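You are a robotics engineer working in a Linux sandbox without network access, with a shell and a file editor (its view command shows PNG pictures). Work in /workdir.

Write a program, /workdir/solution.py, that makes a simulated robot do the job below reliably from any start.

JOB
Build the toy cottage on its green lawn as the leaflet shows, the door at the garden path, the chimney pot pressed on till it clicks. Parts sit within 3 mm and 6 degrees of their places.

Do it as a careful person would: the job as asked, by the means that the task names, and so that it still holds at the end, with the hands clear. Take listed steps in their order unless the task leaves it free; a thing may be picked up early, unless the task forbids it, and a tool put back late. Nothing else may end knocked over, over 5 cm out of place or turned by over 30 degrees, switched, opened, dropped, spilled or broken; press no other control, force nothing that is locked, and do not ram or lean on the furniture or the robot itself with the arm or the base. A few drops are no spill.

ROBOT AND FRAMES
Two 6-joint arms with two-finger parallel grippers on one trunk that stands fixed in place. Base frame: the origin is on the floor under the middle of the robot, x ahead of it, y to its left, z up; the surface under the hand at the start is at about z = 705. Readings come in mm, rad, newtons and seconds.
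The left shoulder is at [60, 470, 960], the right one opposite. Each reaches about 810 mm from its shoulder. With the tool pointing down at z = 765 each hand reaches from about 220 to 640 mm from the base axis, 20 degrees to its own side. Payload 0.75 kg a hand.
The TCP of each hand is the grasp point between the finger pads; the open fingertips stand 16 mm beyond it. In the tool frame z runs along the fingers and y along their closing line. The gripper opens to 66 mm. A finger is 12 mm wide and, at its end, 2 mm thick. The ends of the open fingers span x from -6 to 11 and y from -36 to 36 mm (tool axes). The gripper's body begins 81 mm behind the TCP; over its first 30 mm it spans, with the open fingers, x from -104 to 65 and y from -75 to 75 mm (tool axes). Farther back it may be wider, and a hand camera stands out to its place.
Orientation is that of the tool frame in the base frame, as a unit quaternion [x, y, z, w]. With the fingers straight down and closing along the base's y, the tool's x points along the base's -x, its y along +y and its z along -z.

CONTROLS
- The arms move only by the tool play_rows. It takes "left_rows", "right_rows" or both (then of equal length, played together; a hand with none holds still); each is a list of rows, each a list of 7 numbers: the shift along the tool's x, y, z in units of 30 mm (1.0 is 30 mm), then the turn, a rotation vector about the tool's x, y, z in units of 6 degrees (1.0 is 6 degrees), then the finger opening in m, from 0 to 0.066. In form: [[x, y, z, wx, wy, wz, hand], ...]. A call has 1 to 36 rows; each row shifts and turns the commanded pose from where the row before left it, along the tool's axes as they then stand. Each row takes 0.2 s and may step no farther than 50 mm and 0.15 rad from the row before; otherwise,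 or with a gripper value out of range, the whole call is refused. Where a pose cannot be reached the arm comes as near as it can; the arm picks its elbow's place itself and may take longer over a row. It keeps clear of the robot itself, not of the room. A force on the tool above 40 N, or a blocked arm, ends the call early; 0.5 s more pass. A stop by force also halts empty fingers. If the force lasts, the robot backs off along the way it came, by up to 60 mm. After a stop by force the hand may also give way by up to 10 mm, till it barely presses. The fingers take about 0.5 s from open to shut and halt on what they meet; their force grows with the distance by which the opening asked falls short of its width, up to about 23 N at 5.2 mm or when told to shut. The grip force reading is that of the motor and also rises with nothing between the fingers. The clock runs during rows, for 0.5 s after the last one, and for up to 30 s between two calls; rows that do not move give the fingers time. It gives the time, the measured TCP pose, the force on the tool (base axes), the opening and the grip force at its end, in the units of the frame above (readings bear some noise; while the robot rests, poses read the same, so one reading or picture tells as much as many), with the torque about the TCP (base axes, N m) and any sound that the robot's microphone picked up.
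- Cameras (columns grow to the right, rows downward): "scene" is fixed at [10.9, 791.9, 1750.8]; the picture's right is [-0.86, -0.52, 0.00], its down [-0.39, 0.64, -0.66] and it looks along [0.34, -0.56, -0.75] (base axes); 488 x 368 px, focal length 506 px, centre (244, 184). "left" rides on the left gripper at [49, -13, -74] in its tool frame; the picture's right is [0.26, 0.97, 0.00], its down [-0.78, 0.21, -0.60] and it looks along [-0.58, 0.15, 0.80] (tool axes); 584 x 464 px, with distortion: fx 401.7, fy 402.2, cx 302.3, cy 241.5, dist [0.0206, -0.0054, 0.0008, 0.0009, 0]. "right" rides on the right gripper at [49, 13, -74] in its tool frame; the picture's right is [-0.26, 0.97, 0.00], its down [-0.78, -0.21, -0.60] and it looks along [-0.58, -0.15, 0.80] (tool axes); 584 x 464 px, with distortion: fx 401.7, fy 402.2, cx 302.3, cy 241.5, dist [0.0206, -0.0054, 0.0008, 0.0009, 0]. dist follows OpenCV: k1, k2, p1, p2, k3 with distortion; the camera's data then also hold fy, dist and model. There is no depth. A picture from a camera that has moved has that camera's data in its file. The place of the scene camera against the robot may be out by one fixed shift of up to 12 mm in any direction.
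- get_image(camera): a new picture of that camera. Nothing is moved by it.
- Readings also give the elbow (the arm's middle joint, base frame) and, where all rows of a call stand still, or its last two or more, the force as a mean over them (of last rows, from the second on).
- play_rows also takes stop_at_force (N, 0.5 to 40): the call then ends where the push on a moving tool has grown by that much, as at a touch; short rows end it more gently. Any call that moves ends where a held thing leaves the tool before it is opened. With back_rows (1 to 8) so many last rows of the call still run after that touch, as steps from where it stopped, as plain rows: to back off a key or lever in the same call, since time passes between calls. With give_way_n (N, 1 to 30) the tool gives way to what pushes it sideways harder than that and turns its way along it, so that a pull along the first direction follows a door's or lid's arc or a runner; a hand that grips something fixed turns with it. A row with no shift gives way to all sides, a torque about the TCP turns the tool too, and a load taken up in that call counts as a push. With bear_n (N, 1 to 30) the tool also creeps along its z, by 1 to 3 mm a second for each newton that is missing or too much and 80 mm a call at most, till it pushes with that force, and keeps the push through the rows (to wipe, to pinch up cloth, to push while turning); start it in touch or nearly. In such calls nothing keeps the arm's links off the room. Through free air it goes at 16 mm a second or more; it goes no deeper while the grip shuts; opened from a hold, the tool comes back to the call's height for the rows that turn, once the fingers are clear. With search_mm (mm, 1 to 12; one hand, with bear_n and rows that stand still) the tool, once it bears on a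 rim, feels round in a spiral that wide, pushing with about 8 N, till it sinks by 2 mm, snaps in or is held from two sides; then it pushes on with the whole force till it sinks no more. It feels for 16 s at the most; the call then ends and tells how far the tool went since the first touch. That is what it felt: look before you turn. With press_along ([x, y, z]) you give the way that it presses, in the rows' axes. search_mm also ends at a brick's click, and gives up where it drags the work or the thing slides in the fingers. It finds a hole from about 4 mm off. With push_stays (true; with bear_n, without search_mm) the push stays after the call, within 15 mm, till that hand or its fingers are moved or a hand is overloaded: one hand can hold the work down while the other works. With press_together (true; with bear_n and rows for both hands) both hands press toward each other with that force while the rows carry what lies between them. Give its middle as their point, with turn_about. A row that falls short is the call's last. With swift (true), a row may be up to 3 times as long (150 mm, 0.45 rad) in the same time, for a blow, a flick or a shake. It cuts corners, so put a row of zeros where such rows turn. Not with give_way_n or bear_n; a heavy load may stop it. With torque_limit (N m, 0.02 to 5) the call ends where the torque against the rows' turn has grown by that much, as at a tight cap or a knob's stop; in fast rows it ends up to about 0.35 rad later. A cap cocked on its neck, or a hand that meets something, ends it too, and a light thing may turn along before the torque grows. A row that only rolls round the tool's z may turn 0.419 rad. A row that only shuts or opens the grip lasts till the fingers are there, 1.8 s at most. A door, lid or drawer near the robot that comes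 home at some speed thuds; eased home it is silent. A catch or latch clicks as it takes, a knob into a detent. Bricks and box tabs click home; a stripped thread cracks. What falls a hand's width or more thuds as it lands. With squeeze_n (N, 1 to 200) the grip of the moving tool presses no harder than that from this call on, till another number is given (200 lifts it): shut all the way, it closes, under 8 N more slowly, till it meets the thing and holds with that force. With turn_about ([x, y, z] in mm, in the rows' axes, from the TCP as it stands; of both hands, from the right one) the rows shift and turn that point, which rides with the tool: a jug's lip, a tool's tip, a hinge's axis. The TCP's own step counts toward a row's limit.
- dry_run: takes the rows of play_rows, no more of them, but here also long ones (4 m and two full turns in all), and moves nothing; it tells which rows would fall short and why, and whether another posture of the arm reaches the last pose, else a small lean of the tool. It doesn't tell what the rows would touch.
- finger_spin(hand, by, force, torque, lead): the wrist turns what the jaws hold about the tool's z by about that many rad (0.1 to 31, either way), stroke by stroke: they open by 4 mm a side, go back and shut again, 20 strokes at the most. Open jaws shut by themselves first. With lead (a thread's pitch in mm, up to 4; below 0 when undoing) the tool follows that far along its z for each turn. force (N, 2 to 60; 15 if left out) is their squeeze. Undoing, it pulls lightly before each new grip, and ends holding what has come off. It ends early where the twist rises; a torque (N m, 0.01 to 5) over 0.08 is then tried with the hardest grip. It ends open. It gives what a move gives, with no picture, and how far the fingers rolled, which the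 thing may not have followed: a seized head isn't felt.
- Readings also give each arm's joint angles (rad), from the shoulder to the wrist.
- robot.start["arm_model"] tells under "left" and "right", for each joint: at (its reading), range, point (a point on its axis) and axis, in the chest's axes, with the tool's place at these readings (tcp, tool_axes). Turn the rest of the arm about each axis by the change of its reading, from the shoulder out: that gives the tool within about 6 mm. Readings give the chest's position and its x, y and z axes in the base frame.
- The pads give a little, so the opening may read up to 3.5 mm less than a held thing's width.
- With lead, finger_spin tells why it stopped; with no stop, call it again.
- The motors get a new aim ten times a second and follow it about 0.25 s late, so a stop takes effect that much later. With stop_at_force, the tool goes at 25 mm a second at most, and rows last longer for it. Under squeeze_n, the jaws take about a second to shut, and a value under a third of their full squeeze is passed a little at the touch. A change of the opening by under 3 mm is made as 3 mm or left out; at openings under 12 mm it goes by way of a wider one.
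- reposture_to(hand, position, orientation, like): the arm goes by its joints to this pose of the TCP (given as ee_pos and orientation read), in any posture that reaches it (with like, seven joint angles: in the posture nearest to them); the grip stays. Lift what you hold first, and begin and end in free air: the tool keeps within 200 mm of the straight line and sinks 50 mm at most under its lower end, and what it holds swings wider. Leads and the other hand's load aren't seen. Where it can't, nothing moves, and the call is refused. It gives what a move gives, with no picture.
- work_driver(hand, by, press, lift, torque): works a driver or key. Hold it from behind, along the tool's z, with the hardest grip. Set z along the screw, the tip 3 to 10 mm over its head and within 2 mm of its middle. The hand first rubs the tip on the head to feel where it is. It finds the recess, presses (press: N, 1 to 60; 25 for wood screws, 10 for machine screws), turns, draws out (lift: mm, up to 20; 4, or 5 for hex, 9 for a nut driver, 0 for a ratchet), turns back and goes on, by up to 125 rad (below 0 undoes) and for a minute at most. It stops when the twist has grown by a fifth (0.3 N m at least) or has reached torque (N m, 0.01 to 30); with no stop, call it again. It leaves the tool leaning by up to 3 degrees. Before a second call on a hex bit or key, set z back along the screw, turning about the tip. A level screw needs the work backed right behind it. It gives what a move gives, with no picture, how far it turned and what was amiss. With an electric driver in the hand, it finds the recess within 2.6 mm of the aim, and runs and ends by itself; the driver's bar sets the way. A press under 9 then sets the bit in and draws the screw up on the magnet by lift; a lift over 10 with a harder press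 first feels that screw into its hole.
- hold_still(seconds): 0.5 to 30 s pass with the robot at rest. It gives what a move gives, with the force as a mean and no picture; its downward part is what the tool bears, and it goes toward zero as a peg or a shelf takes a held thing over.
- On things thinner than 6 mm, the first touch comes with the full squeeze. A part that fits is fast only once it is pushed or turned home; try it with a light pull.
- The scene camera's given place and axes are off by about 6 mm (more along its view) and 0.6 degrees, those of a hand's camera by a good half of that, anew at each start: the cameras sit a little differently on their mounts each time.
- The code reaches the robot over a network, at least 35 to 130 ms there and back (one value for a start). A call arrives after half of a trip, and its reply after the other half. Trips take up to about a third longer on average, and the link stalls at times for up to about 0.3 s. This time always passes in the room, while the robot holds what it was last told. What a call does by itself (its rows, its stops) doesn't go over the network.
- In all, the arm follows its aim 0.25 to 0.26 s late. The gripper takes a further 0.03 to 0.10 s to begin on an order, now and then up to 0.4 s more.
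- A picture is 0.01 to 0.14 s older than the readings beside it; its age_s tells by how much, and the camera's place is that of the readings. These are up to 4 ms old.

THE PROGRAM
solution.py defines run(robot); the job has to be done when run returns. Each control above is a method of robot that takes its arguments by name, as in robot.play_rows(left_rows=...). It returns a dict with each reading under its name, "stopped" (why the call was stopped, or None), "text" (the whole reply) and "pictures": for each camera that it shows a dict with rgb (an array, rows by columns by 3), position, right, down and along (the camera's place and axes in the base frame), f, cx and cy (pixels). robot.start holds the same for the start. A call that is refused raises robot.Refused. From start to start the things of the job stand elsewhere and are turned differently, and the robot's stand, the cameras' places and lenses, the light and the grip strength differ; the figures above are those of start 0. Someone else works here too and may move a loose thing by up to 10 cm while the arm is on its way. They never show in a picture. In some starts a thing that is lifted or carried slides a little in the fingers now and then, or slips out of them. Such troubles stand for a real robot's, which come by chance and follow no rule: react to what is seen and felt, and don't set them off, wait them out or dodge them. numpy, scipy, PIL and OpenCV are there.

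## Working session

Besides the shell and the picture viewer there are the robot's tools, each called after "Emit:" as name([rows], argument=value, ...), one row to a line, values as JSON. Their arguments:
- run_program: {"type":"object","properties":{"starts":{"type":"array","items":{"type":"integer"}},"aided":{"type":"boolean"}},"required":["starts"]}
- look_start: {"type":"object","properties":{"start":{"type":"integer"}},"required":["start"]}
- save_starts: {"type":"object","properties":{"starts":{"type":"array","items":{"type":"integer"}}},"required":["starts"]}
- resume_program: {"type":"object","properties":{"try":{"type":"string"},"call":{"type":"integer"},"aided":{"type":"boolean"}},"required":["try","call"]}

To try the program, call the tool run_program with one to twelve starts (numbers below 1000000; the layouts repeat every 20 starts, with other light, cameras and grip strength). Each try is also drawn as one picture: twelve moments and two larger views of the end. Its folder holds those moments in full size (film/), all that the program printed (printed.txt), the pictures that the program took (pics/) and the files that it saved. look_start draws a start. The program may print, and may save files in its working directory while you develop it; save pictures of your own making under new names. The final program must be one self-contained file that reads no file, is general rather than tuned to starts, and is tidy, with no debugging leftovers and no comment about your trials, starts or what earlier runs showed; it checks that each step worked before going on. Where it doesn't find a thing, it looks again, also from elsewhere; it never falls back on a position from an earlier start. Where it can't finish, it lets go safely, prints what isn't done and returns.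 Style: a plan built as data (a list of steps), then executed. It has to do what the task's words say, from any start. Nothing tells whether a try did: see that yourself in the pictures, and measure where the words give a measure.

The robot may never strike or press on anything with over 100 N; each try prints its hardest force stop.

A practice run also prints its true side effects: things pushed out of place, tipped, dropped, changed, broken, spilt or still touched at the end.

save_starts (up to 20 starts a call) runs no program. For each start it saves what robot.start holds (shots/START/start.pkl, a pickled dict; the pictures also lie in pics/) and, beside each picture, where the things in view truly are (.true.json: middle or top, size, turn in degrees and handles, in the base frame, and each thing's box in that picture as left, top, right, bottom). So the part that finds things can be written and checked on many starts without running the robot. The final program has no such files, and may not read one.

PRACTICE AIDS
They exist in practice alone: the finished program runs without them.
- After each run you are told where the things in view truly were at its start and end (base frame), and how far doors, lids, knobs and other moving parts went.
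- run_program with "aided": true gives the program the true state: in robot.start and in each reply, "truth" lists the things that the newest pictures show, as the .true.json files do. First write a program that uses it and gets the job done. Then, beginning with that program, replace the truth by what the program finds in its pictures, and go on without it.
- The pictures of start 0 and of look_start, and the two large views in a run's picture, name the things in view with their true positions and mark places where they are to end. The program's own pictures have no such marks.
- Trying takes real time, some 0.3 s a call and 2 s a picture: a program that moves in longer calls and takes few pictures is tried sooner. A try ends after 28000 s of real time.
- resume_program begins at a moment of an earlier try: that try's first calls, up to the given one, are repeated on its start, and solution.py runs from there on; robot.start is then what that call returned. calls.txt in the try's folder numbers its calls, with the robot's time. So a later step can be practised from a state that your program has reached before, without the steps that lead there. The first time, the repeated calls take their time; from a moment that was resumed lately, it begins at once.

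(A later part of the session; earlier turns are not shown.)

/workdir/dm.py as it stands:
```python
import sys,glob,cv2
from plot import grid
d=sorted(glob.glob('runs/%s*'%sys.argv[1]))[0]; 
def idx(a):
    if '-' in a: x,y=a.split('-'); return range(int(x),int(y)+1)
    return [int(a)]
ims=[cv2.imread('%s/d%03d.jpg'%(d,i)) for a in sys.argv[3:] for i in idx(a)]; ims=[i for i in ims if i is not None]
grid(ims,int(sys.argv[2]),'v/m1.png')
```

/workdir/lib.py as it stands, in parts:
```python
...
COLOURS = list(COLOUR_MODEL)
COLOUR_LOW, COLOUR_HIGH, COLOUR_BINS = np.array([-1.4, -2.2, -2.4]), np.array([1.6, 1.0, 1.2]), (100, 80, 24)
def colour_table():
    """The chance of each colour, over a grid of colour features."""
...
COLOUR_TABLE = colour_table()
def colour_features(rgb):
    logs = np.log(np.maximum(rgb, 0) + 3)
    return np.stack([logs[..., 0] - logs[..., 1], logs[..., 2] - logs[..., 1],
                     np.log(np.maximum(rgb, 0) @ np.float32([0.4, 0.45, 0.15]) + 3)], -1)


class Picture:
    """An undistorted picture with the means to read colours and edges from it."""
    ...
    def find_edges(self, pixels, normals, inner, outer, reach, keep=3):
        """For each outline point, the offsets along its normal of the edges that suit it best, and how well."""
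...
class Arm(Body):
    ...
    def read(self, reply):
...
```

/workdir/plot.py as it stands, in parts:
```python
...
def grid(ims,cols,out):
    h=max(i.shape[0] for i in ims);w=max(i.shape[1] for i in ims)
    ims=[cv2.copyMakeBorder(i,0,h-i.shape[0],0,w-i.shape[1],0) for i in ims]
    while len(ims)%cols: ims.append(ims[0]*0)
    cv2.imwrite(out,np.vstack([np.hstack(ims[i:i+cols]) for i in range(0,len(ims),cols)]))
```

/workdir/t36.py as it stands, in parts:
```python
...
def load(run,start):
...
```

```bash
cd /workdir && ls runs/028_start33 | grep -v "^d[0-9]" ; for r in runs/028*; do echo "## $r"; awk '/set the roof on/,/find the chimney/' $r/trace.txt | grep '^ease\|^entered\|TROUBLE\|SEATED' | cut -c1-120;  awk '/set the pot on/,0' $r/trace.txt | grep '^feel\|TROUBLE\|touch\|bear.*snap' | cut -c1-120; grep "^moved\|doubtful" $r/trace.txt | sed 's/np.float64//g' | cut -c1-150; done
```

```text
calls.txt
col.pkl
film
film.png
pics
printed.txt
raw.pkl
solution.py
steer.pkl
trace.txt
## runs/028_start33
ease [-0.84 -0.34 -0.36 -0.01 -0.17  0.17] [4.1 5.3 3.9]
ease [-0.91  0.03  1.56  0.08  0.   -0.  ] [4.1 3.8 5.1]
entered [-0.67 -0.43  1.48 -0.22 -0.18  0.21]
SEATED roof True [-0.63 -0.39  0.87 -0.98 -0.12  0.27] [0.27 0.42 0.3  0.17 0.12 0.26]
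feel [0.74 0.16 3.37 0.33 0.11 0.18] [-9.4 -6.8  5.9]
touch left [   4.28    4.28   40.82   60.21 -145.36   12.8 ]
bear -2.1 [ 5.2 -5.5 23.8] snap
## runs/028_start34
ease [-0.05 -0.7   0.78 -0.03 -0.21  0.32] [-4.6 -5.9 -0.6]
ease [ 0.03 -0.65  1.55 -0.18 -0.3   0.37] [-2.2 -0.4  6. ]
entered [ 0.12  1.45  1.31  0.24 -0.32  0.33]
SEATED roof True [ 0.16  0.37  0.72  0.01 -0.22  0.25] [0.27 0.42 0.31 0.16 0.12 0.24]
feel [ 0.53 -0.39  2.86  0.25  0.02 -0.96] [ -6.  -18.6   1.9]
bear -1.6 [ 0.7  7.  22.7] snap
## runs/028_start50
ease [-0.88 -1.24 -2.42 -0.49  0.24 -0.12] [ -7.8 -22.3   3.5]
ease [ 1.28 -0.31  1.91 -0.26 -0.19  0.05] [-0.9  1.1  4.2]
entered [ 0.06  0.56  1.31 -0.23 -0.19  0.23]
SEATED roof True [-0.08  0.53  0.48 -0.26  0.06  0.04] [0.27 0.33 0.33 0.2  0.14 0.17]
bear -1.2 [-1.5 -3.7 20.1] snap
## runs/028_start51
ease [ 0.58 -0.73  0.55  0.04 -0.21 -0.04] [1.1 1.7 3.8]
ease [-0.73 -0.13 -0.39  0.03  0.27 -0.04] [ 7.8 10.9 -5.9]
entered [-0.38  0.03 -0.08 -0.    0.25 -0.17]
SEATED roof True [-0.14 -0.08 -0.5  -0.09 -0.03 -0.13] [0.5  0.3  0.41 0.14 0.13 0.24]
bear -1.1 [-6.3 -6.6 13.8] snap
## runs/028_start52
ease [ 1.25 -1.27  4.17  0.09 -0.14 -0.39] [ -9.7 -10.3   4.9]
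TROUBLE the roof is caught
ease [-0.67 -0.86  0.75  0.02  0.3   0.13] [ 8.4  9.2 -6.6]
ease [-0.53 -1.02  0.48  0.05  0.3  -0.15] [-10.5 -12.8   1.2]
entered [ 0.36  1.09  1.27  0.44  0.05 -0.24]
SEATED roof True [ 0.26  0.76  0.71  0.89 -0.17 -0.17] [0.28 0.37 0.34 0.17 0.12 0.26]
feel [ 1.08 -0.81  7.33 -0.01 -0.02  0.43] [-10.7  -8.6   6.7]
feel [0.55 0.87 4.39 0.01 0.11 0.58] [1.7 1.1 3.9]
touch left [   5.24    3.03   40.82   40.53 -151.26    8.61]
bear -1.4 [-6.9  7.5 12.2] snap
## runs/028_start53
ease [-1.2  -0.75  4.74 -0.1   0.52  0.27] [0.5 0.6 7. ]
TROUBLE the roof is caught
ease [-0.69 -1.    4.96 -0.12  0.22  0.26] [-3.8 -4.5  7.3]
TROUBLE the roof is caught
ease [-0.83  0.46  1.62  0.1   0.14  0.19] [-1.5 -4.   1.9]
ease [0.69 1.41 1.02 0.08 0.27 0.22] [19.1 22.9 -2.3]
entered [0.36 0.06 0.81 0.   0.37 0.77]
SEATED roof True [ 0.59 -0.47  0.67 -0.15  0.17  0.67] [0.3  0.43 0.33 0.19 0.13 0.28]
feel [ 1.84  0.23  7.27 -0.11 -0.54 -0.08] [ -8.6 -10.1   7.7]
feel [ 0.89  0.07  5.29 -0.13 -0.07 -0.17] [4.  1.9 3.3]
bear -1.0 [ 2.7 -0.2 17.2] snap
## runs/028_start54
ease [ 0.01  0.43  0.07  0.    0.01 -0.09] [4.3 4.2 3.3]
ease [ 0.12 -0.76  0.79 -0.1  -0.11  0.01] [-1.9 -1.5  5.9]
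entered [-0.91 -0.16  1.02 -0.09 -0.04  0.01]
SEATED roof True [-0.43 -0.13  0.59 -0.32 -0.05  0.01] [0.46 0.26 0.31 0.13 0.13 0.19]
feel [-0.5  -1.12  6.89 -0.09 -0.33  0.35] [-6.3 -5.3  7.6]
feel [-0.36 -1.56  6.67 -0.15 -0.27  0.31] [-4.  -8.9  8.7]
feel [-1.48  1.73  3.76  0.02  0.48  0.76] [16.5 15.1 -4.9]
bear -1.2 [-12.  -13.4  10.6] snap
## runs/028_start55
ease [-0.96 -0.01 -0.42  0.05  0.36 -0.16] [16.  15.6 -7.9]
ease [ 1.04 -1.55  3.69 -0.31 -0.22 -0.21] [1.9 3.2 3.4]
TROUBLE the roof is caught
ease [ 0.08 -0.08 -2.34  0.27  0.36 -0.13] [-13.7 -14.9  -0.3]
ease [-0.   -1.17  1.7  -0.   -0.06 -0.13] [19.8 20.1 -4.9]
entered [ 0.18 -1.32  1.5  -0.01 -0.04 -0.11]
SEATED roof True [ 0.27 -0.7   0.82  0.8   0.25  0.01] [0.26 0.38 0.28 0.17 0.11 0.18]
bear -7.8 [13.5 12.7 21. ] snap
## runs/028_start56
ease [ 0.08 -0.59 -1.5  -0.19  0.23  0.28] [-14.5 -18.6   1.7]
ease [ 1.51  0.64  2.13  0.23 -0.26 -0.33] [9.3 8.9 9.7]
entered [ 1.31  0.6   1.9  -0.03 -0.06 -0.21]
SEATED roof True [ 0.63  0.22  1.81  0.29 -0.13 -0.07] [0.24 0.43 0.26 0.17 0.13 0.23]
bear -4.4 [ 9.6  7.2 21.5] snap
## runs/028_start57
ease [-0.11  0.63 -2.09  0.08 -0.14 -0.01] [4.3 3.9 2.8]
ease [ 0.08  0.59  0.76  0.31 -0.08  0.16] [-1.7 -3.6  3.1]
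entered [ 0.66 -0.36  0.6   0.3  -0.17  0.2 ]
SEATED roof True [ 0.71 -0.41  0.24  0.32 -0.22  0.29] [0.25 0.37 0.33 0.2  0.12 0.18]
bear -1.3 [-1.3 -0.4 11. ] snap
```

```bash
cd /workdir && for r in 33 52 55; do echo "## $r"; awk '/set the pot on/,/press the pot/' runs/028_start$r/trace.txt | grep '^put\|^bear\|^ease\|SEATED\|gripped' | cut -c1-120; done; for r in 34 54 50; do echo "## $r"; grep -B9 TROUBLE runs/028_start$r/trace.txt | sed 's/finger [0-9.\/]*//g' | cut -c1-200; done
```

```text
## 33
gripped 17.3 [-0.71 -0.11 -0.36  0.28  0.15 -0.13]
put right 0.6 [  4.57   7.98  18.48  97.2   55.97 -85.83]
ease [ 0.1  -0.49  2.59  0.38 -0.11 -0.09] [-8.4 -8.   7.4]
ease [ 0.38 -0.35  2.39  0.12 -0.24  0.07] [2.5 1.3 7. ]
bear -0.2 [ 1.1 -0.5  7.3] 
bear -0.3 [ 0.8 -0.8 10.5] 
bear -0.2 [ 1.   2.2 12.8] 
bear -0.3 [ 3.3  2.1 13.8] 
bear -1.1 [-0.3  2.1 17.4] 
bear -2.3 [ 5.4  4.6 17. ] 
bear -6.2 [ 3.2  2.4 18.9] 
SEATED pot True [ 0.26 -0.14  1.96  0.12  0.14  0.04] [0.44 0.43 0.33 0.63 0.69 1.24]
## 52
gripped 16.7 [ 0.38 -0.16 -1.06  0.29  0.25  0.17]
put right 0.6 [-11.73   3.16  11.1  136.26 -17.85 101.72]
ease [ 0.46 -0.37  2.8   0.02  0.18  0.27] [-6.7 -8.5  7.4]
ease [ 0.9  -0.26  2.29  0.33  0.1   0.69] [-8.8 -7.5  7.4]
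bear -0.0 [-4.4 -5.1  7.8] 
bear -0.3 [-6.4 -6.7  9.2] 
bear -0.4 [-2.3 -2.5 12.1] 
bear -0.6 [-0.3 -1.5 15.1] 
bear -0.5 [-6.3 -7.  18. ] 
bear -0.8 [-7.1 -6.3 16.8] 
bear -5.6 [-0.3  0.1 18.1] 
bear -5.6 [-3.5 -0.6 18.2] 
bear -5.6 [-4.2 -4.3 22.6] 
bear -5.6 [ 1.4  0.2 24.9] 
bear -5.7 [-2.6 -0.1 26.3] 
bear -5.6 [ 2.3  0.3 30.4] 
bear -5.6 [-1.3 -0.5 30.5] 
bear -5.6 [-6.5 -1.7 28.6] 
bear -5.6 [-1.5 -6.7 28.9] 
bear -5.5 [-2.9 -3.2 30.9] 
bear -5.6 [-5.8 -5.5 27.8] 
bear -5.5 [ 7.3  4.4 29.8] 
bear -5.6 [ 0.7  6.6 28.4] 
bear -5.5 [ 5.   3.1 27.2] 
bear -5.6 [ 4.8  5.1 26.9] 
bear -5.6 [ 2.1  5.7 31.4] 
bear -5.6 [ 4.3  0.1 30.1] 
bear -5.6 [-3.1  0.  31.7] 
SEATED pot True [-0.3   0.09  1.49 -0.12  0.14 -0.01] [0.27 0.21 0.3  0.59 0.66 1.24]
## 55
gripped 18.0 [-0.82 -1.22  0.02  0.02 -0.19 -0.01]
put right 0.5 [ -7.26   0.15  24.43  -0.2  124.33  -0.33]
ease [ 0.25 -0.25  0.12 -0.07 -0.55 -1.08] [-14.5 -14.2   1.8]
ease [ 0.78 -0.01  1.66  0.39  1.35 -0.44] [-1.3 -1.6  6.2]
bear -0.3 [2.  3.3 7.5] 
bear -1.0 [-7.4 -7.3  9.9] 
bear -1.0 [ 1.4  3.  10.9] 
bear -1.2 [-2.2 -0.8 13.4] 
bear -1.3 [-8.3 -4.8 15.1] 
bear -1.3 [-3.7 -2.5 17.1] 
bear -1.6 [ 1.4  1.8 20.1] 
bear -7.8 [13.5 12.7 21. ] snap
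SEATED pot True [ 0.02  0.09  0.44  0.05  0.1  -0.01] [0.29 0.35 0.2  0.66 0.69 1.24]
## 34
  match d097 call 235 left white panel 0.65/72 yellow panel 0.97/36  
  match d098 call 235 left white panel 0.63/72
relay 0.3 [-14.52   0.    74.49 178.25  -0.    25.05]
  match d099 call 239 left post 1.00/13 post 0.59/20 white panel 0.89/72 roof 1.00/39  
  match d100 call 243 right lawn 1.00/109 post 0.83/23 post 0.72/24 post 0.90/29 blue panel 0.88/33 roof 1.00/27  
  match d101 call 243 right 
  match d102 call 249 right white panel 0.12/16 white panel 0.97/38  
  match d103 call 249 right white panel 0.97/39  
  match d104 call 249 right white panel 0.06/16
TROUBLE the white panel is not where it was
## 54
  match d096 call 214 left white panel 0.65/70 yellow panel 0.97/34  
  match d097 call 214 left white panel 0.63/70
relay 0.3 [-14.52   0.    74.49 178.25  -0.    25.05]
  match d098 call 217 left white panel 0.93/70 roof 0.98/82  
  match d099 call 221 right lawn 1.00/138 post 0.60/7 post 0.90/9 post 0.79/28 post 0.92/24 blue panel 1.00/34 roof 1.00/28  
  match d100 call 221 right 
  match d101 call 227 right white panel 0.02/44 white panel 0.92/35  
  match d102 call 227 right white panel 0.92/36  
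  match d103 call 227 right white panel 0.02/44
TROUBLE the white panel is not where it was
relay 0.3 [ -7.5    0.    73.51 176.07  -0.    37.42]
  match d104 call 231 left white panel 0.86/70 roof 0.94/88  
  match d105 call 234 right lawn 1.00/130 post 0.87/22 post 0.94/32 post 0.93/26 blue panel 0.97/37 roof 1.00/24  
  match d106 call 234 right 
  match d107 call 240 right white panel 0.00/55 white panel 0.94/34  
  match d108 call 240 right white panel 0.97/33  
  match d109 call 240 right white panel 0.00/55
TROUBLE the white panel is not where it was
## 50
  match d125 call 305 left lawn 0.61/104 post 0.82/10 post 0.82/16 post 0.67/53 post 0.96/22 white panel 0.41/26 blue panel 0.65/26
  match d126 call 305 right lawn 0.55/56 post 0.73/54 post 0.77/57 post 0.70/39 post 0.27/50 white panel 1.00/30 blue panel 0.71/20
  match d127 call 305 right lawn 0.98/56 post 0.40/55 post 0.78/58 post 0.97/37 post 0.82/67 white panel 1.00/30 blue panel 0.04/20
  match d128 call 305 left lawn 0.98/102 post 0.09/10 post 0.36/21 post 0.72/53 post 0.91/20 white panel 0.48/24 blue panel 0.00/52
entered [-1.46  1.68 72.56  0.3   0.1  -0.21]
lower [-1.44  0.47  0.2   0.09  0.33 -0.1 ] [ 2.6 -0.6  5.6]
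lower [-1.01  0.76  0.63  0.04  0.22  0.07] [2.2 0.7 8.1]
lower [ 2.28  1.88  8.76  0.36 -0.48 -0.03] [ 2.7 -1.2 12.5]
lower [ 2.94  2.01  7.58  0.43 -0.61 -0.04] [ 1.6 -1.  13.7]
TROUBLE the white panel is stuck
```

```bash
cd /workdir && python3 dm.py 028_start54 3 101 107 111 && cp v/m1.png v/m2.png && python3 dm.py 028_start50 3 123 124 125 126 128 129 && python3 -c "
import cv2,numpy as np
a,b=cv2.imread('v/m2.png'),cv2.imread('v/m1.png'); cv2.imwrite('v/m1.png',np.vstack([a,b]))"; grep -n -B22 "TROUBLE" runs/028_start50/trace.txt | sed 's/finger [0-9.\/]*//g' | cut -c1-200 | head -16
```

```text
213-  match d118 call 283 left white panel 0.81/77
214-align 0 [0.37 0.09 8.09 0.25 0.16 0.02]
215-  match d119 call 287 left lawn 0.97/108 post 0.89/9 post 0.81/26 post 0.73/47 post 0.71/16 white panel 0.52/36 blue panel 1.00/61 white panel 0.86/78  
216-  match d120 call 288 right lawn 1.00/55 post 0.73/57 post 0.95/55 post 1.00/36 post 0.82/61 white panel 1.00/30 blue panel 1.00/20 white panel 0.46/86  
217-align 1 [0.   0.66 1.28 0.03 0.01 0.09]
218-ease [-0.54 -0.17 -1.76 -0.07  0.19  0.18] [-4.2  3.5  1.6]
219-ease [ 2.01  0.48  0.41 -0.11 -0.06  0.2 ] [ 15.2 -11.8  -2.5]
220-ease [-0.4   0.21 -1.04  0.23 -0.78 -0.13] [-14.8  11.5  -2. ]
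221-ease [ 0.12  0.67 -0.34  0.21 -0.3  -0.19] [-15.9  14.2  -1. ]
222-  match d121 call 304 left lawn 0.97/101 post 0.09/10 post 0.35/22 post 0.72/52 post 0.95/21 white panel 0.45/26 blue panel 0.00/52 white panel 0.85/80  
223-  match d122 call 304 left lawn 0.97/101 post 0.72/53 post 0.86/20 white panel 0.40/29 white panel 0.85/80  
224-  match d123 call 305 right lawn 0.97/56 post 0.41/53 post 0.39/56 post 0.97/39 post 0.81/63 white panel 0.97/30 blue panel 0.04/20 white panel 0.55/75  
225-  match d124 call 305 right lawn 0.97/56 post 0.40/54 post 0.39/56 post 0.97/39 post 0.81/63 white panel 0.97/30 white panel 0.55/75  
226-  match d125 call 305 left lawn 0.61/104 post 0.82/10 post 0.82/16 post 0.67/53 post 0.96/22 white panel 0.41/26 blue panel 0.65/26
227-  match d126 call 305 right lawn 0.55/56 post 0.73/54 post 0.77/57 post 0.70/39 post 0.27/50 white panel 1.00/30 blue panel 0.71/20
228-  match d127 call 305 right lawn 0.98/56 post 0.40/55 post 0.78/58 post 0.97/37 post 0.82/67 white panel 1.00/30 blue panel 0.04/20
```

View /workdir/v/m1.png

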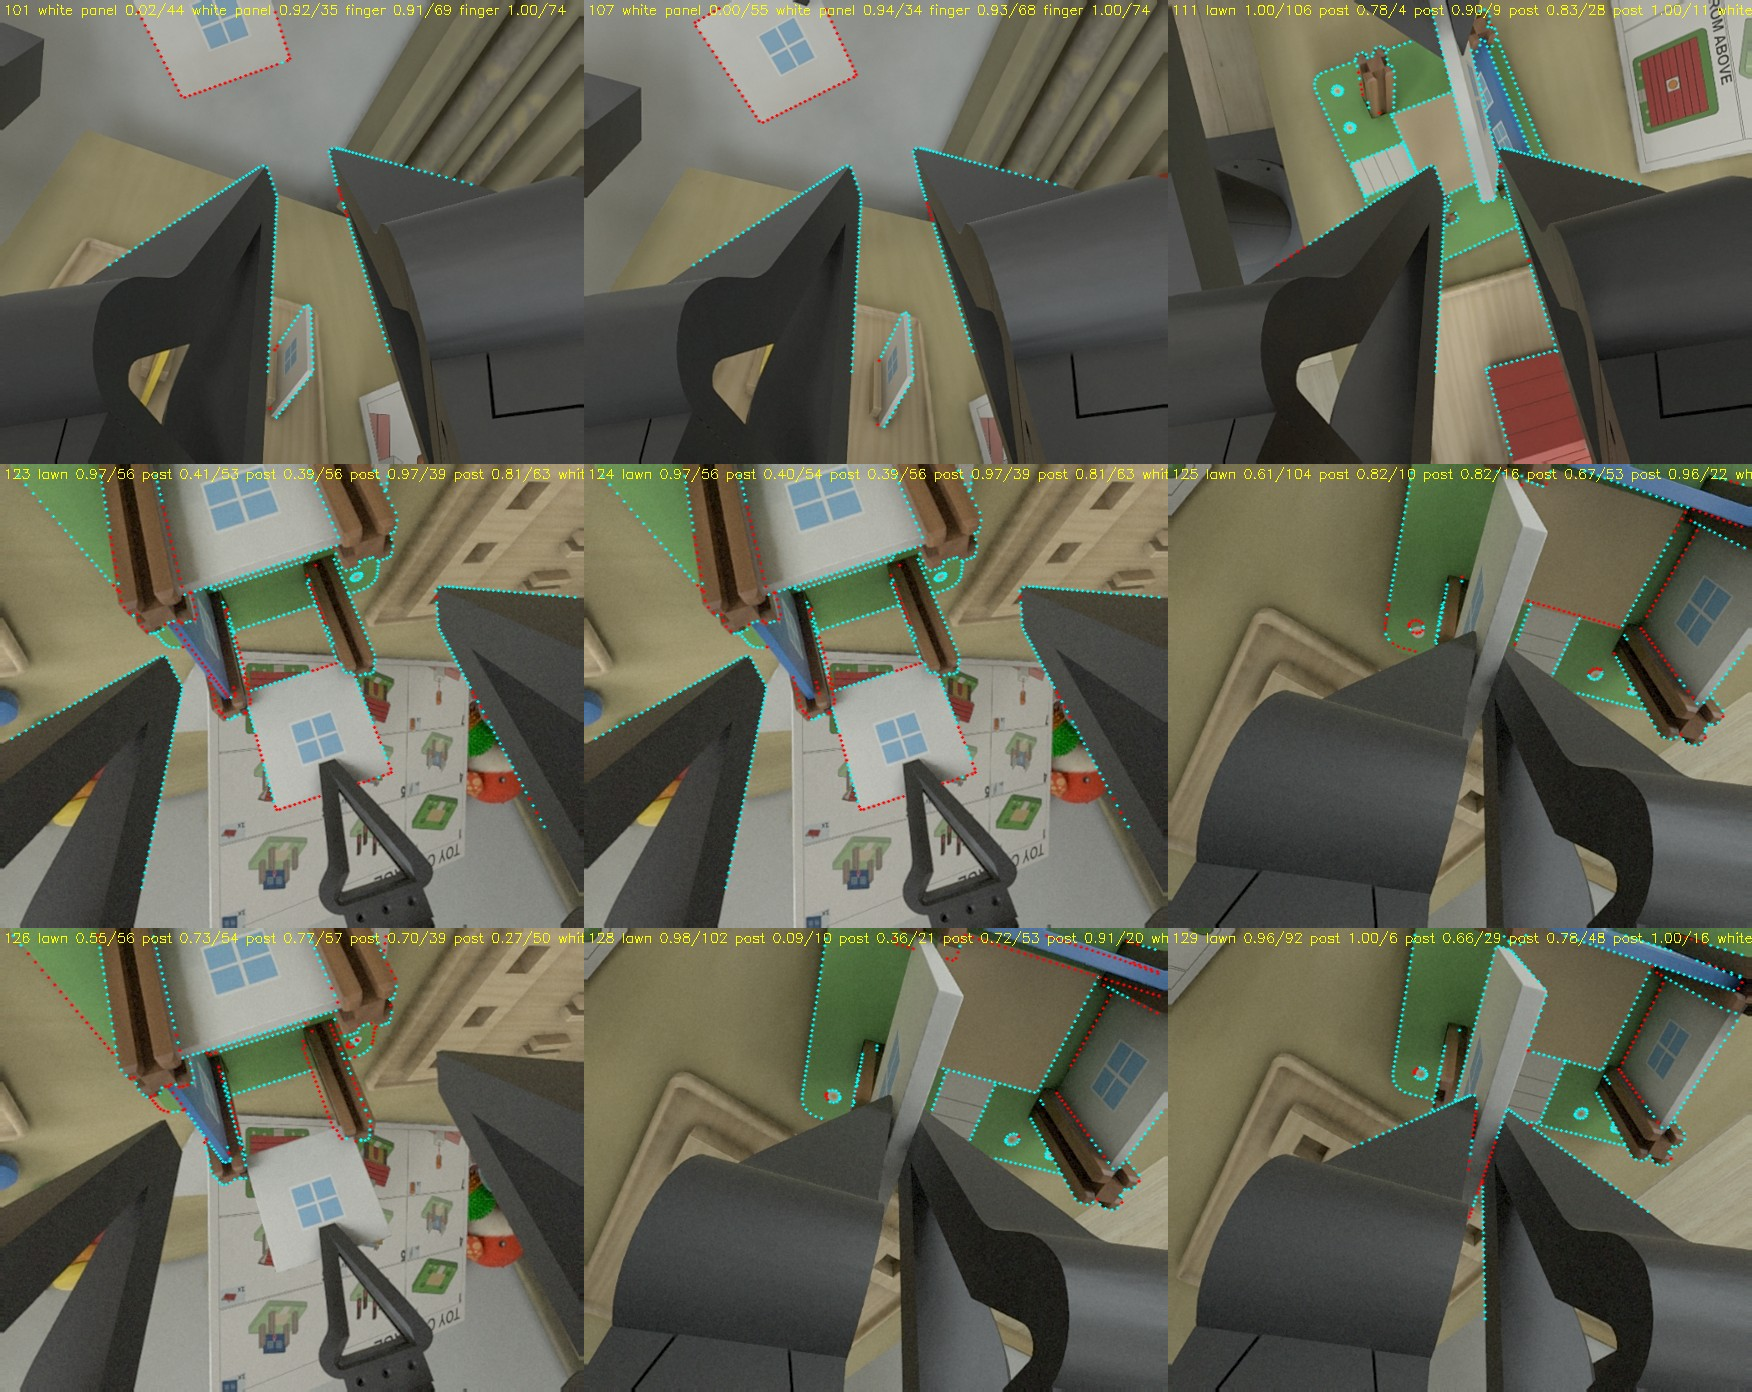

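```bash
cd /workdir && cat > t60.py <<'E'
# collect labelled colour samples from runs
import pickle,glob,json,sys,os
from lib import *
from PIL import Image
out=[]
for d in sorted(glob.glob('runs/%s*'%sys.argv[1])):
    C=pickle.load(open(d+'/col.pkl','rb'))
    for c in C:
        f='%s/pics/%03d_%s'%(d,c['call'],c['arm'])
        if not os.path.exists(f+'.png'): print('missing',f); continue
        data=json.load(open(f+'.json')); data['rgb']=np.array(Image.open(f+'.png').convert('RGB')); p=Picture(data); o=c['o']
        if not len(o['pixels']): continue
        sm=cv2.blur(p.rgb,(3,3))
        def at(k): return colour_features(cv2.remap(sm,(o['pixels']+k*o['normals'])[None].astype(np.float32),None,cv2.INTER_LINEAR)[0])-c['tint']
        m=np.array(c['m'])[o['owners']]
        out.append(np.c_[at(-3),at(3),o['inner'],o['outer'],m,np.array(c['held'])[o['owners']],np.full(len(m),int(d.split('start')[1])),np.full(len(m),c['call'])])
np.save('col_%s.npy'%sys.argv[1],np.vstack(out).astype(np.float32))
E
python3 t60.py 028 | head -3; cat > t61.py <<'E'
import sys,glob
from lib import *
import matplotlib
E
python3 -c "import matplotlib" ; python3 -c "import sklearn"; cat plot.py | head -30
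```

```text
missing runs/028_start33/pics/006_right
missing runs/028_start33/pics/008_right
missing runs/028_start33/pics/010_left
import cv2,numpy as np
COL=[(200,0,0),(0,0,220),(0,150,0),(0,150,220),(180,0,180),(120,120,0),(0,0,0)]
def panel(series,title='',w=480,h=320,line=True):
    im=np.full((h,w,3),255,np.uint8)
    X=np.concatenate([np.asarray(s[0],float) for s in series]);Y=np.concatenate([np.asarray(s[1],float) for s in series])
    x0,x1,y0,y1=np.nanmin(X),np.nanmax(X)+1e-9,np.nanmin(Y),np.nanmax(Y)+1e-9
    f=lambda x,y:(int(45+(x-x0)/(x1-x0)*(w-55)),int(h-20-(y-y0)/(y1-y0)*(h-40)))
    for t in np.linspace(0,1,5):
        y=y0+t*(y1-y0);cv2.line(im,f(x0,y),f(x1,y),(225,)*3);cv2.putText(im,'%.3g'%y,(0,f(x0,y)[1]),0,.35,(0,0,0))
        x=x0+t*(x1-x0);cv2.line(im,f(x,y0),f(x,y1),(225,)*3);cv2.putText(im,'%.3g'%x,(f(x,y0)[0]-15,h-5),0,.35,(0,0,0))
    if y0<0<y1: cv2.line(im,f(x0,0),f(x1,0),(150,)*3)
    for k,(x,y) in enumerate(series):
        P=[f(a,b) for a,b in zip(x,y) if np.isfinite(b)]
        for p in P: cv2.circle(im,p,2,COL[k%7],-1)
        if line:
            for p,q in zip(P,P[1:]): cv2.line(im,p,q,COL[k%7],1,cv2.LINE_AA)
    cv2.putText(im,title,(50,13),0,.45,(0,0,0));return im
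def grid(ims,cols,out):
    h=max(i.shape[0] for i in ims);w=max(i.shape[1] for i in ims)
    ims=[cv2.copyMakeBorder(i,0,h-i.shape[0],0,w-i.shape[1],0) for i in ims]
    while len(ims)%cols: ims.append(ims[0]*0)
    cv2.imwrite(out,np.vstack([np.hstack(ims[i:i+cols]) for i in range(0,len(ims),cols)]))Traceback (most recent call last):
  File "/workdir/t60.py", line 10, in <module>
    if not os.path.exists(f+'.png'): print('missing',f); continue
                                     ~~~~~^^^^^^^^^^^^^
BrokenPipeError: [Errno 32] Broken pipe
Traceback (most recent call last):
  File "<string>", line 1, in <module>
    import matplotlib
ModuleNotFoundError: No module named 'matplotlib'
Traceback (most recent call last):
  File "<string>", line 1, in <module>
    import sklearn
ModuleNotFoundError: No module named 'sklearn'
```

```bash
cd /workdir && ls runs/028_start33/pics | grep png | head -12 | tr '\n' ' '; head -12 runs/028_start33/calls.txt | cut -c1-150; python3 -c "
import pickle
C=pickle.load(open('runs/028_start33/col.pkl','rb')); print([(c['call'],c['arm']) for c in C[:8]],len(C))"; ls runs/028_start33/pics | grep -c png
```

```text
000_left.png 000_right.png 000_scene.png 002_left.png 004_left.png 007_right.png 009_right.png 011_left.png 014_left.png 019_right.png 023_right.png 028_right.png 1 1.6 s reposture_to
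2 1.7 s get_image
3 3.9 s reposture_to
4 4.0 s get_image
5 6.7 s reposture_to
6 6.8 s get_image
7 8.4 s reposture_to
8 8.6 s get_image
9 10.7 s reposture_to
10 10.9 s get_image
11 12.5 s reposture_to
12 12.7 s get_image
[(2, 'left'), (4, 'left'), (6, 'right'), (8, 'right'), (10, 'left'), (12, 'left'), (16, 'right'), (20, 'right')] 143
146
```

```bash
cd /workdir && python3 - <<'E'
s=open('t60.py').read()
s=s.replace("""    for c in C:
        f='%s/pics/%03d_%s'%(d,c['call'],c['arm'])
        if not os.path.exists(f+'.png'): print('missing',f); continue
""","""    F=sorted(glob.glob(d+'/pics/*.png'),key=lambda f:int(os.path.basename(f).split('_')[0]))[3:]
    assert len(F)==len(C)
    for c,f in zip(C,F):
        f=f[:-4]; assert f.endswith(c['arm'])
""")
open('t60.py','w').write(s)
E
python3 t60.py 028; cat > t61.py <<'E'
import sys,glob
from lib import *
from plot import grid
D=np.vstack([np.load(f) for f in glob.glob('col_*.npy')]); print(D.shape)
def P(f):
    cell=(f-COLOUR_LOW)/(COLOUR_HIGH-COLOUR_LOW)*COLOUR_BINS
    return COLOUR_TABLE[np.ravel_multi_index(tuple(cell.astype(int).T),COLOUR_BINS,mode='clip')]
ims=[]
for k,name in enumerate(COLOURS[:-1]):
    d=D[(D[:,6]==k)&(D[:,9]>15)&((D[:,8]>0.4)|(D[:,10]>0))]
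    pi,po=P(d[:,:3]),P(d[:,3:6]); own=pi[:,k]-po[:,k]
    lo=pi[:,k]<0.15
    print('%-7s n=%6d  P(in)<.15: %.3f  own<.1: %.3f  mean %.2f'%(name,len(d),lo.mean(),(own<.1).mean(),pi[:,k].mean()),'taken for',{COLOURS[j]:round(float(v),2) for j,v in enumerate(pi[lo].mean(0)) if v>.08})
    for a,b in ((0,1),(0,2)):
        im=np.full((260,300,3),255,np.uint8); d2=d[np.random.default_rng(0).permutation(len(d))[:6000]]; l2=P(d2[:,:3])[:,k]<0.15
        f=lambda v:(int((v[a]-COLOUR_LOW[a])/(COLOUR_HIGH[a]-COLOUR_LOW[a])*300),int(260-(v[b]-COLOUR_LOW[b])/(COLOUR_HIGH[b]-COLOUR_LOW[b])*260))
        for t in np.arange(-2,2,.5):
            v=np.full(3,t); x,y=f(v); c=(120,)*3 if t==0 else (220,)*3; cv2.line(im,(x,0),(x,260),c); cv2.line(im,(0,y),(300,y),c)
        for v,l in zip(d2,l2): cv2.circle(im,f(v),0,(0,0,255) if l else (160,0,0))
        cv2.putText(im,name+' '+'RG BG L'.split()[b],(3,12),0,.45,(0,0,0)); ims.append(im)
grid(ims,6,'v/m1.png')
E
python3 t61.py
```

```text
(618572, 13)
wood    n= 40974  P(in)<.15: 0.024  own<.1: 0.018  mean 0.77 taken for {'white': 0.77, 'black': 0.09}
green   n= 66129  P(in)<.15: 0.024  own<.1: 0.019  mean 0.91 taken for {'wood': 0.33, 'white': 0.3, 'black': 0.11, 'other': 0.1}
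brown   n=123373  P(in)<.15: 0.119  own<.1: 0.120  mean 0.61 taken for {'wood': 0.57, 'black': 0.18}
white   n= 85628  P(in)<.15: 0.050  own<.1: 0.107  mean 0.87 taken for {'wood': 0.12, 'black': 0.7}
black   n=199015  P(in)<.15: 0.051  own<.1: 0.083  mean 0.84 taken for {'wood': 0.13, 'brown': 0.6}
blue    n= 23380  P(in)<.15: 0.093  own<.1: 0.093  mean 0.82 taken for {'green': 0.1, 'white': 0.43, 'black': 0.3, 'other': 0.11}
yellow  n= 19228  P(in)<.15: 0.162  own<.1: 0.151  mean 0.75 taken for {'wood': 0.47, 'brown': 0.14, 'red': 0.2}
red     n= 38017  P(in)<.15: 0.018  own<.1: 0.024  mean 0.94 taken for {'brown': 0.43, 'white': 0.34}
orange  n=  6889  P(in)<.15: 0.161  own<.1: 0.148  mean 0.71 taken for {'wood': 0.08, 'brown': 0.71}
```

View /workdir/v/m1.png

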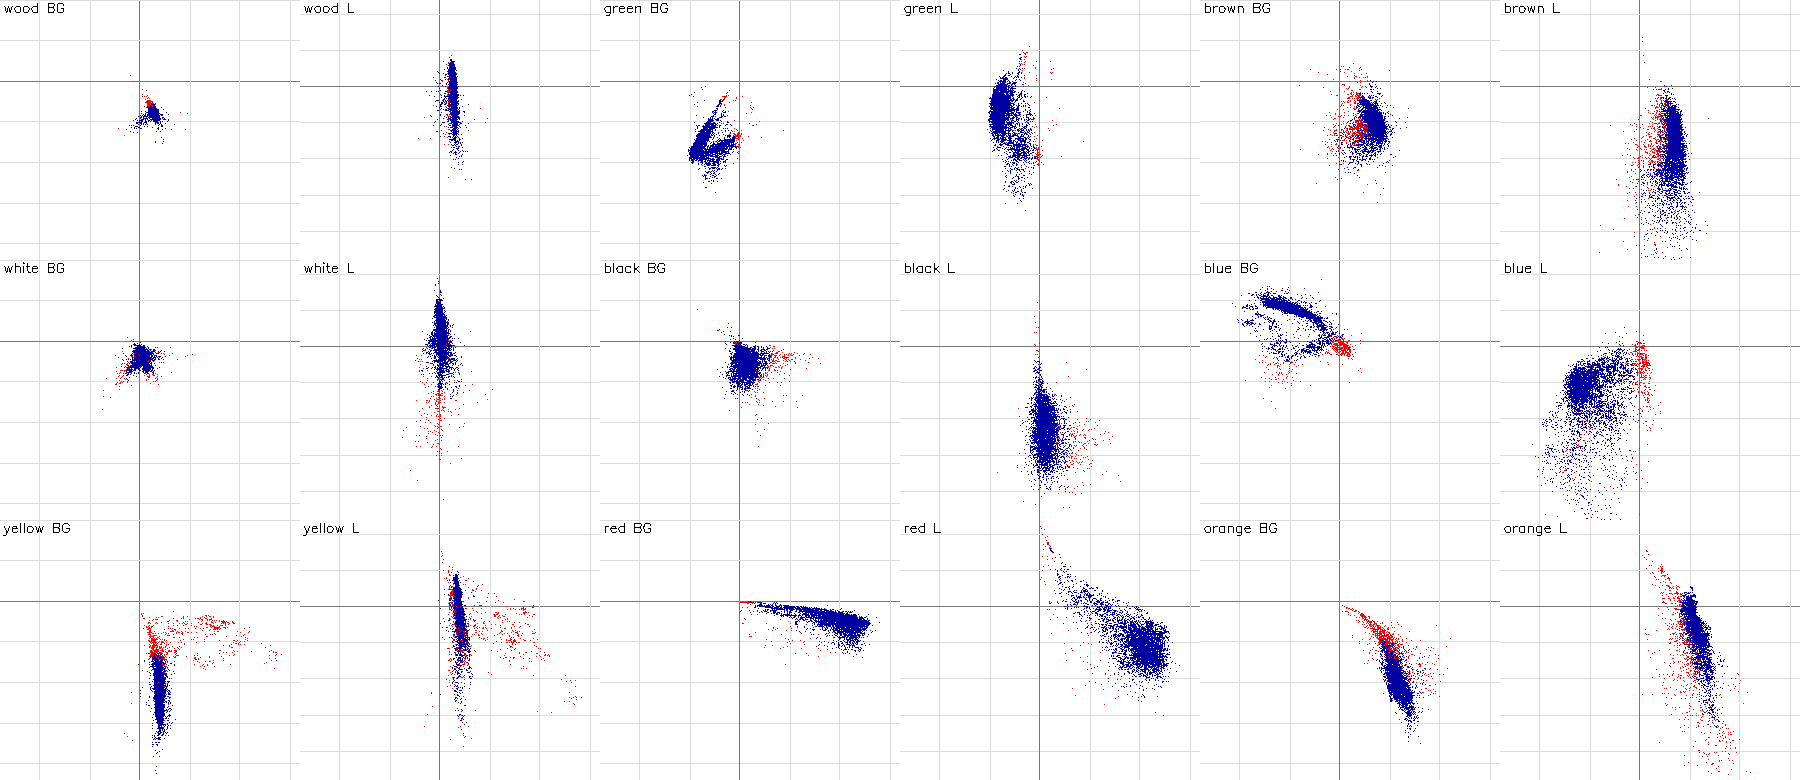

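```bash
cd /workdir && cat > t62.py <<'E'
import pickle,glob,json,sys,os,copy
import lib
from lib import *
from PIL import Image
S=[]
for d in sorted(glob.glob('runs/028*')):
    C=pickle.load(open(d+'/col.pkl','rb'))
    F=sorted(glob.glob(d+'/pics/*.png'),key=lambda f:int(os.path.basename(f).split('_')[0]))[3:]
    for n,(c,f) in enumerate(zip(C,F)):
        if (n%4 and not ('pot' in c['names'])) or not len(c['o']['pixels']): continue
        data=json.load(open(f[:-4]+'.json')); data['rgb']=np.array(Image.open(f).convert('RGB')); p=Picture(data); p.tint=c['tint']; p.smooth=None; S.append((p,c))
def evaluate(name):
    R={}
    rng=np.random.default_rng(0)
    for p,c in S:
        o=c['o']; off,su=p.find_edges(o['pixels'],o['normals'],o['inner'],o['outer'],14,keep=5)
        tp=((np.abs(off)<1+o['blur'][:,None])&(su>0.2)).any(1); fp=((np.abs(off)>3.5)&(su>0.2)).sum(1)*3.0/21
        ts=(su*(np.abs(off)<1+o['blur'][:,None])).max(1); fs=(su*(np.abs(off)>3.5)).sum(1)
        for k,n in enumerate(c['names']):
            m=o['owners']==k
            if m.sum()>15: R.setdefault(n,[]).append((tp[m].mean(),fp[m].mean(),ts[m].mean(),fs[m].mean()))
    print(name)
    for n,v in sorted(R.items()):
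        v=np.array(v); print('  %-13s n=%4d tp %.3f p10 %.2f  <.35: %.3f  fp %.3f   suits true %.2f false %.2f'%(n,len(v),v[:,0].mean(),np.percentile(v[:,0],10),(v[:,0]<.35).mean(),v[:,1].mean(),v[:,2].mean(),v[:,3].mean()))
evaluate('now')
M=lib.COLOUR_MODEL
M['white'].append(((0.0,-0.2,-0.7),(0.12,0.14,0.45)))
M['black'].append(((0.2,-0.2,-1.3),(0.16,0.14,0.4)))
M['black'].append(((0.03,-0.25,-1.1),(0.08,0.14,0.4)))
M['orange']+=[((0.42,-0.6,0.0),(0.1,0.25,0.35)),((0.65,-1.0,-1.0),(0.16,0.35,0.5))]
M['yellow'].append(((0.17,-0.8,0.0),(0.06,0.25,0.4)))
M['brown'].append(((0.27,-0.55,-0.8),(0.09,0.15,0.35)))
lib.COLOUR_TABLE=lib.colour_table(); evaluate('added')
E
time python3 t62.py
```

```text
now
  blue panel    n= 130 tp 0.923 p10 0.80  <.35: 0.000  fp 0.030   suits true 0.75 false 0.12
  finger        n= 950 tp 0.895 p10 0.68  <.35: 0.015  fp 0.022   suits true 0.71 false 0.10
  lawn          n= 283 tp 0.920 p10 0.81  <.35: 0.028  fp 0.025   suits true 0.81 false 0.12
  post          n= 676 tp 0.863 p10 0.67  <.35: 0.001  fp 0.088   suits true 0.57 false 0.32
  pot           n= 143 tp 0.844 p10 0.66  <.35: 0.021  fp 0.029   suits true 0.68 false 0.12
  roof          n= 204 tp 0.929 p10 0.84  <.35: 0.000  fp 0.017   suits true 0.77 false 0.08
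  white panel   n= 190 tp 0.757 p10 0.36  <.35: 0.095  fp 0.035   suits true 0.59 false 0.15
  yellow panel  n= 122 tp 0.823 p10 0.56  <.35: 0.016  fp 0.026   suits true 0.68 false 0.13
added
  blue panel    n= 130 tp 0.924 p10 0.80  <.35: 0.000  fp 0.030   suits true 0.74 false 0.12
  finger        n= 950 tp 0.936 p10 0.81  <.35: 0.012  fp 0.026   suits true 0.68 false 0.10
  lawn          n= 283 tp 0.920 p10 0.83  <.35: 0.028  fp 0.025   suits true 0.78 false 0.12
  post          n= 676 tp 0.873 p10 0.69  <.35: 0.001  fp 0.078   suits true 0.56 false 0.27
  pot           n= 143 tp 0.906 p10 0.77  <.35: 0.000  fp 0.032   suits true 0.72 false 0.13
  roof          n= 204 tp 0.931 p10 0.84  <.35: 0.000  fp 0.019   suits true 0.75 false 0.08
  white panel   n= 190 tp 0.808 p10 0.38  <.35: 0.079  fp 0.039   suits true 0.61 false 0.16
  yellow panel  n= 122 tp 0.862 p10 0.68  <.35: 0.000  fp 0.031   suits true 0.66 false 0.15
real	0m12.141s
user	0m12.286s
sys	0m2.011s
```

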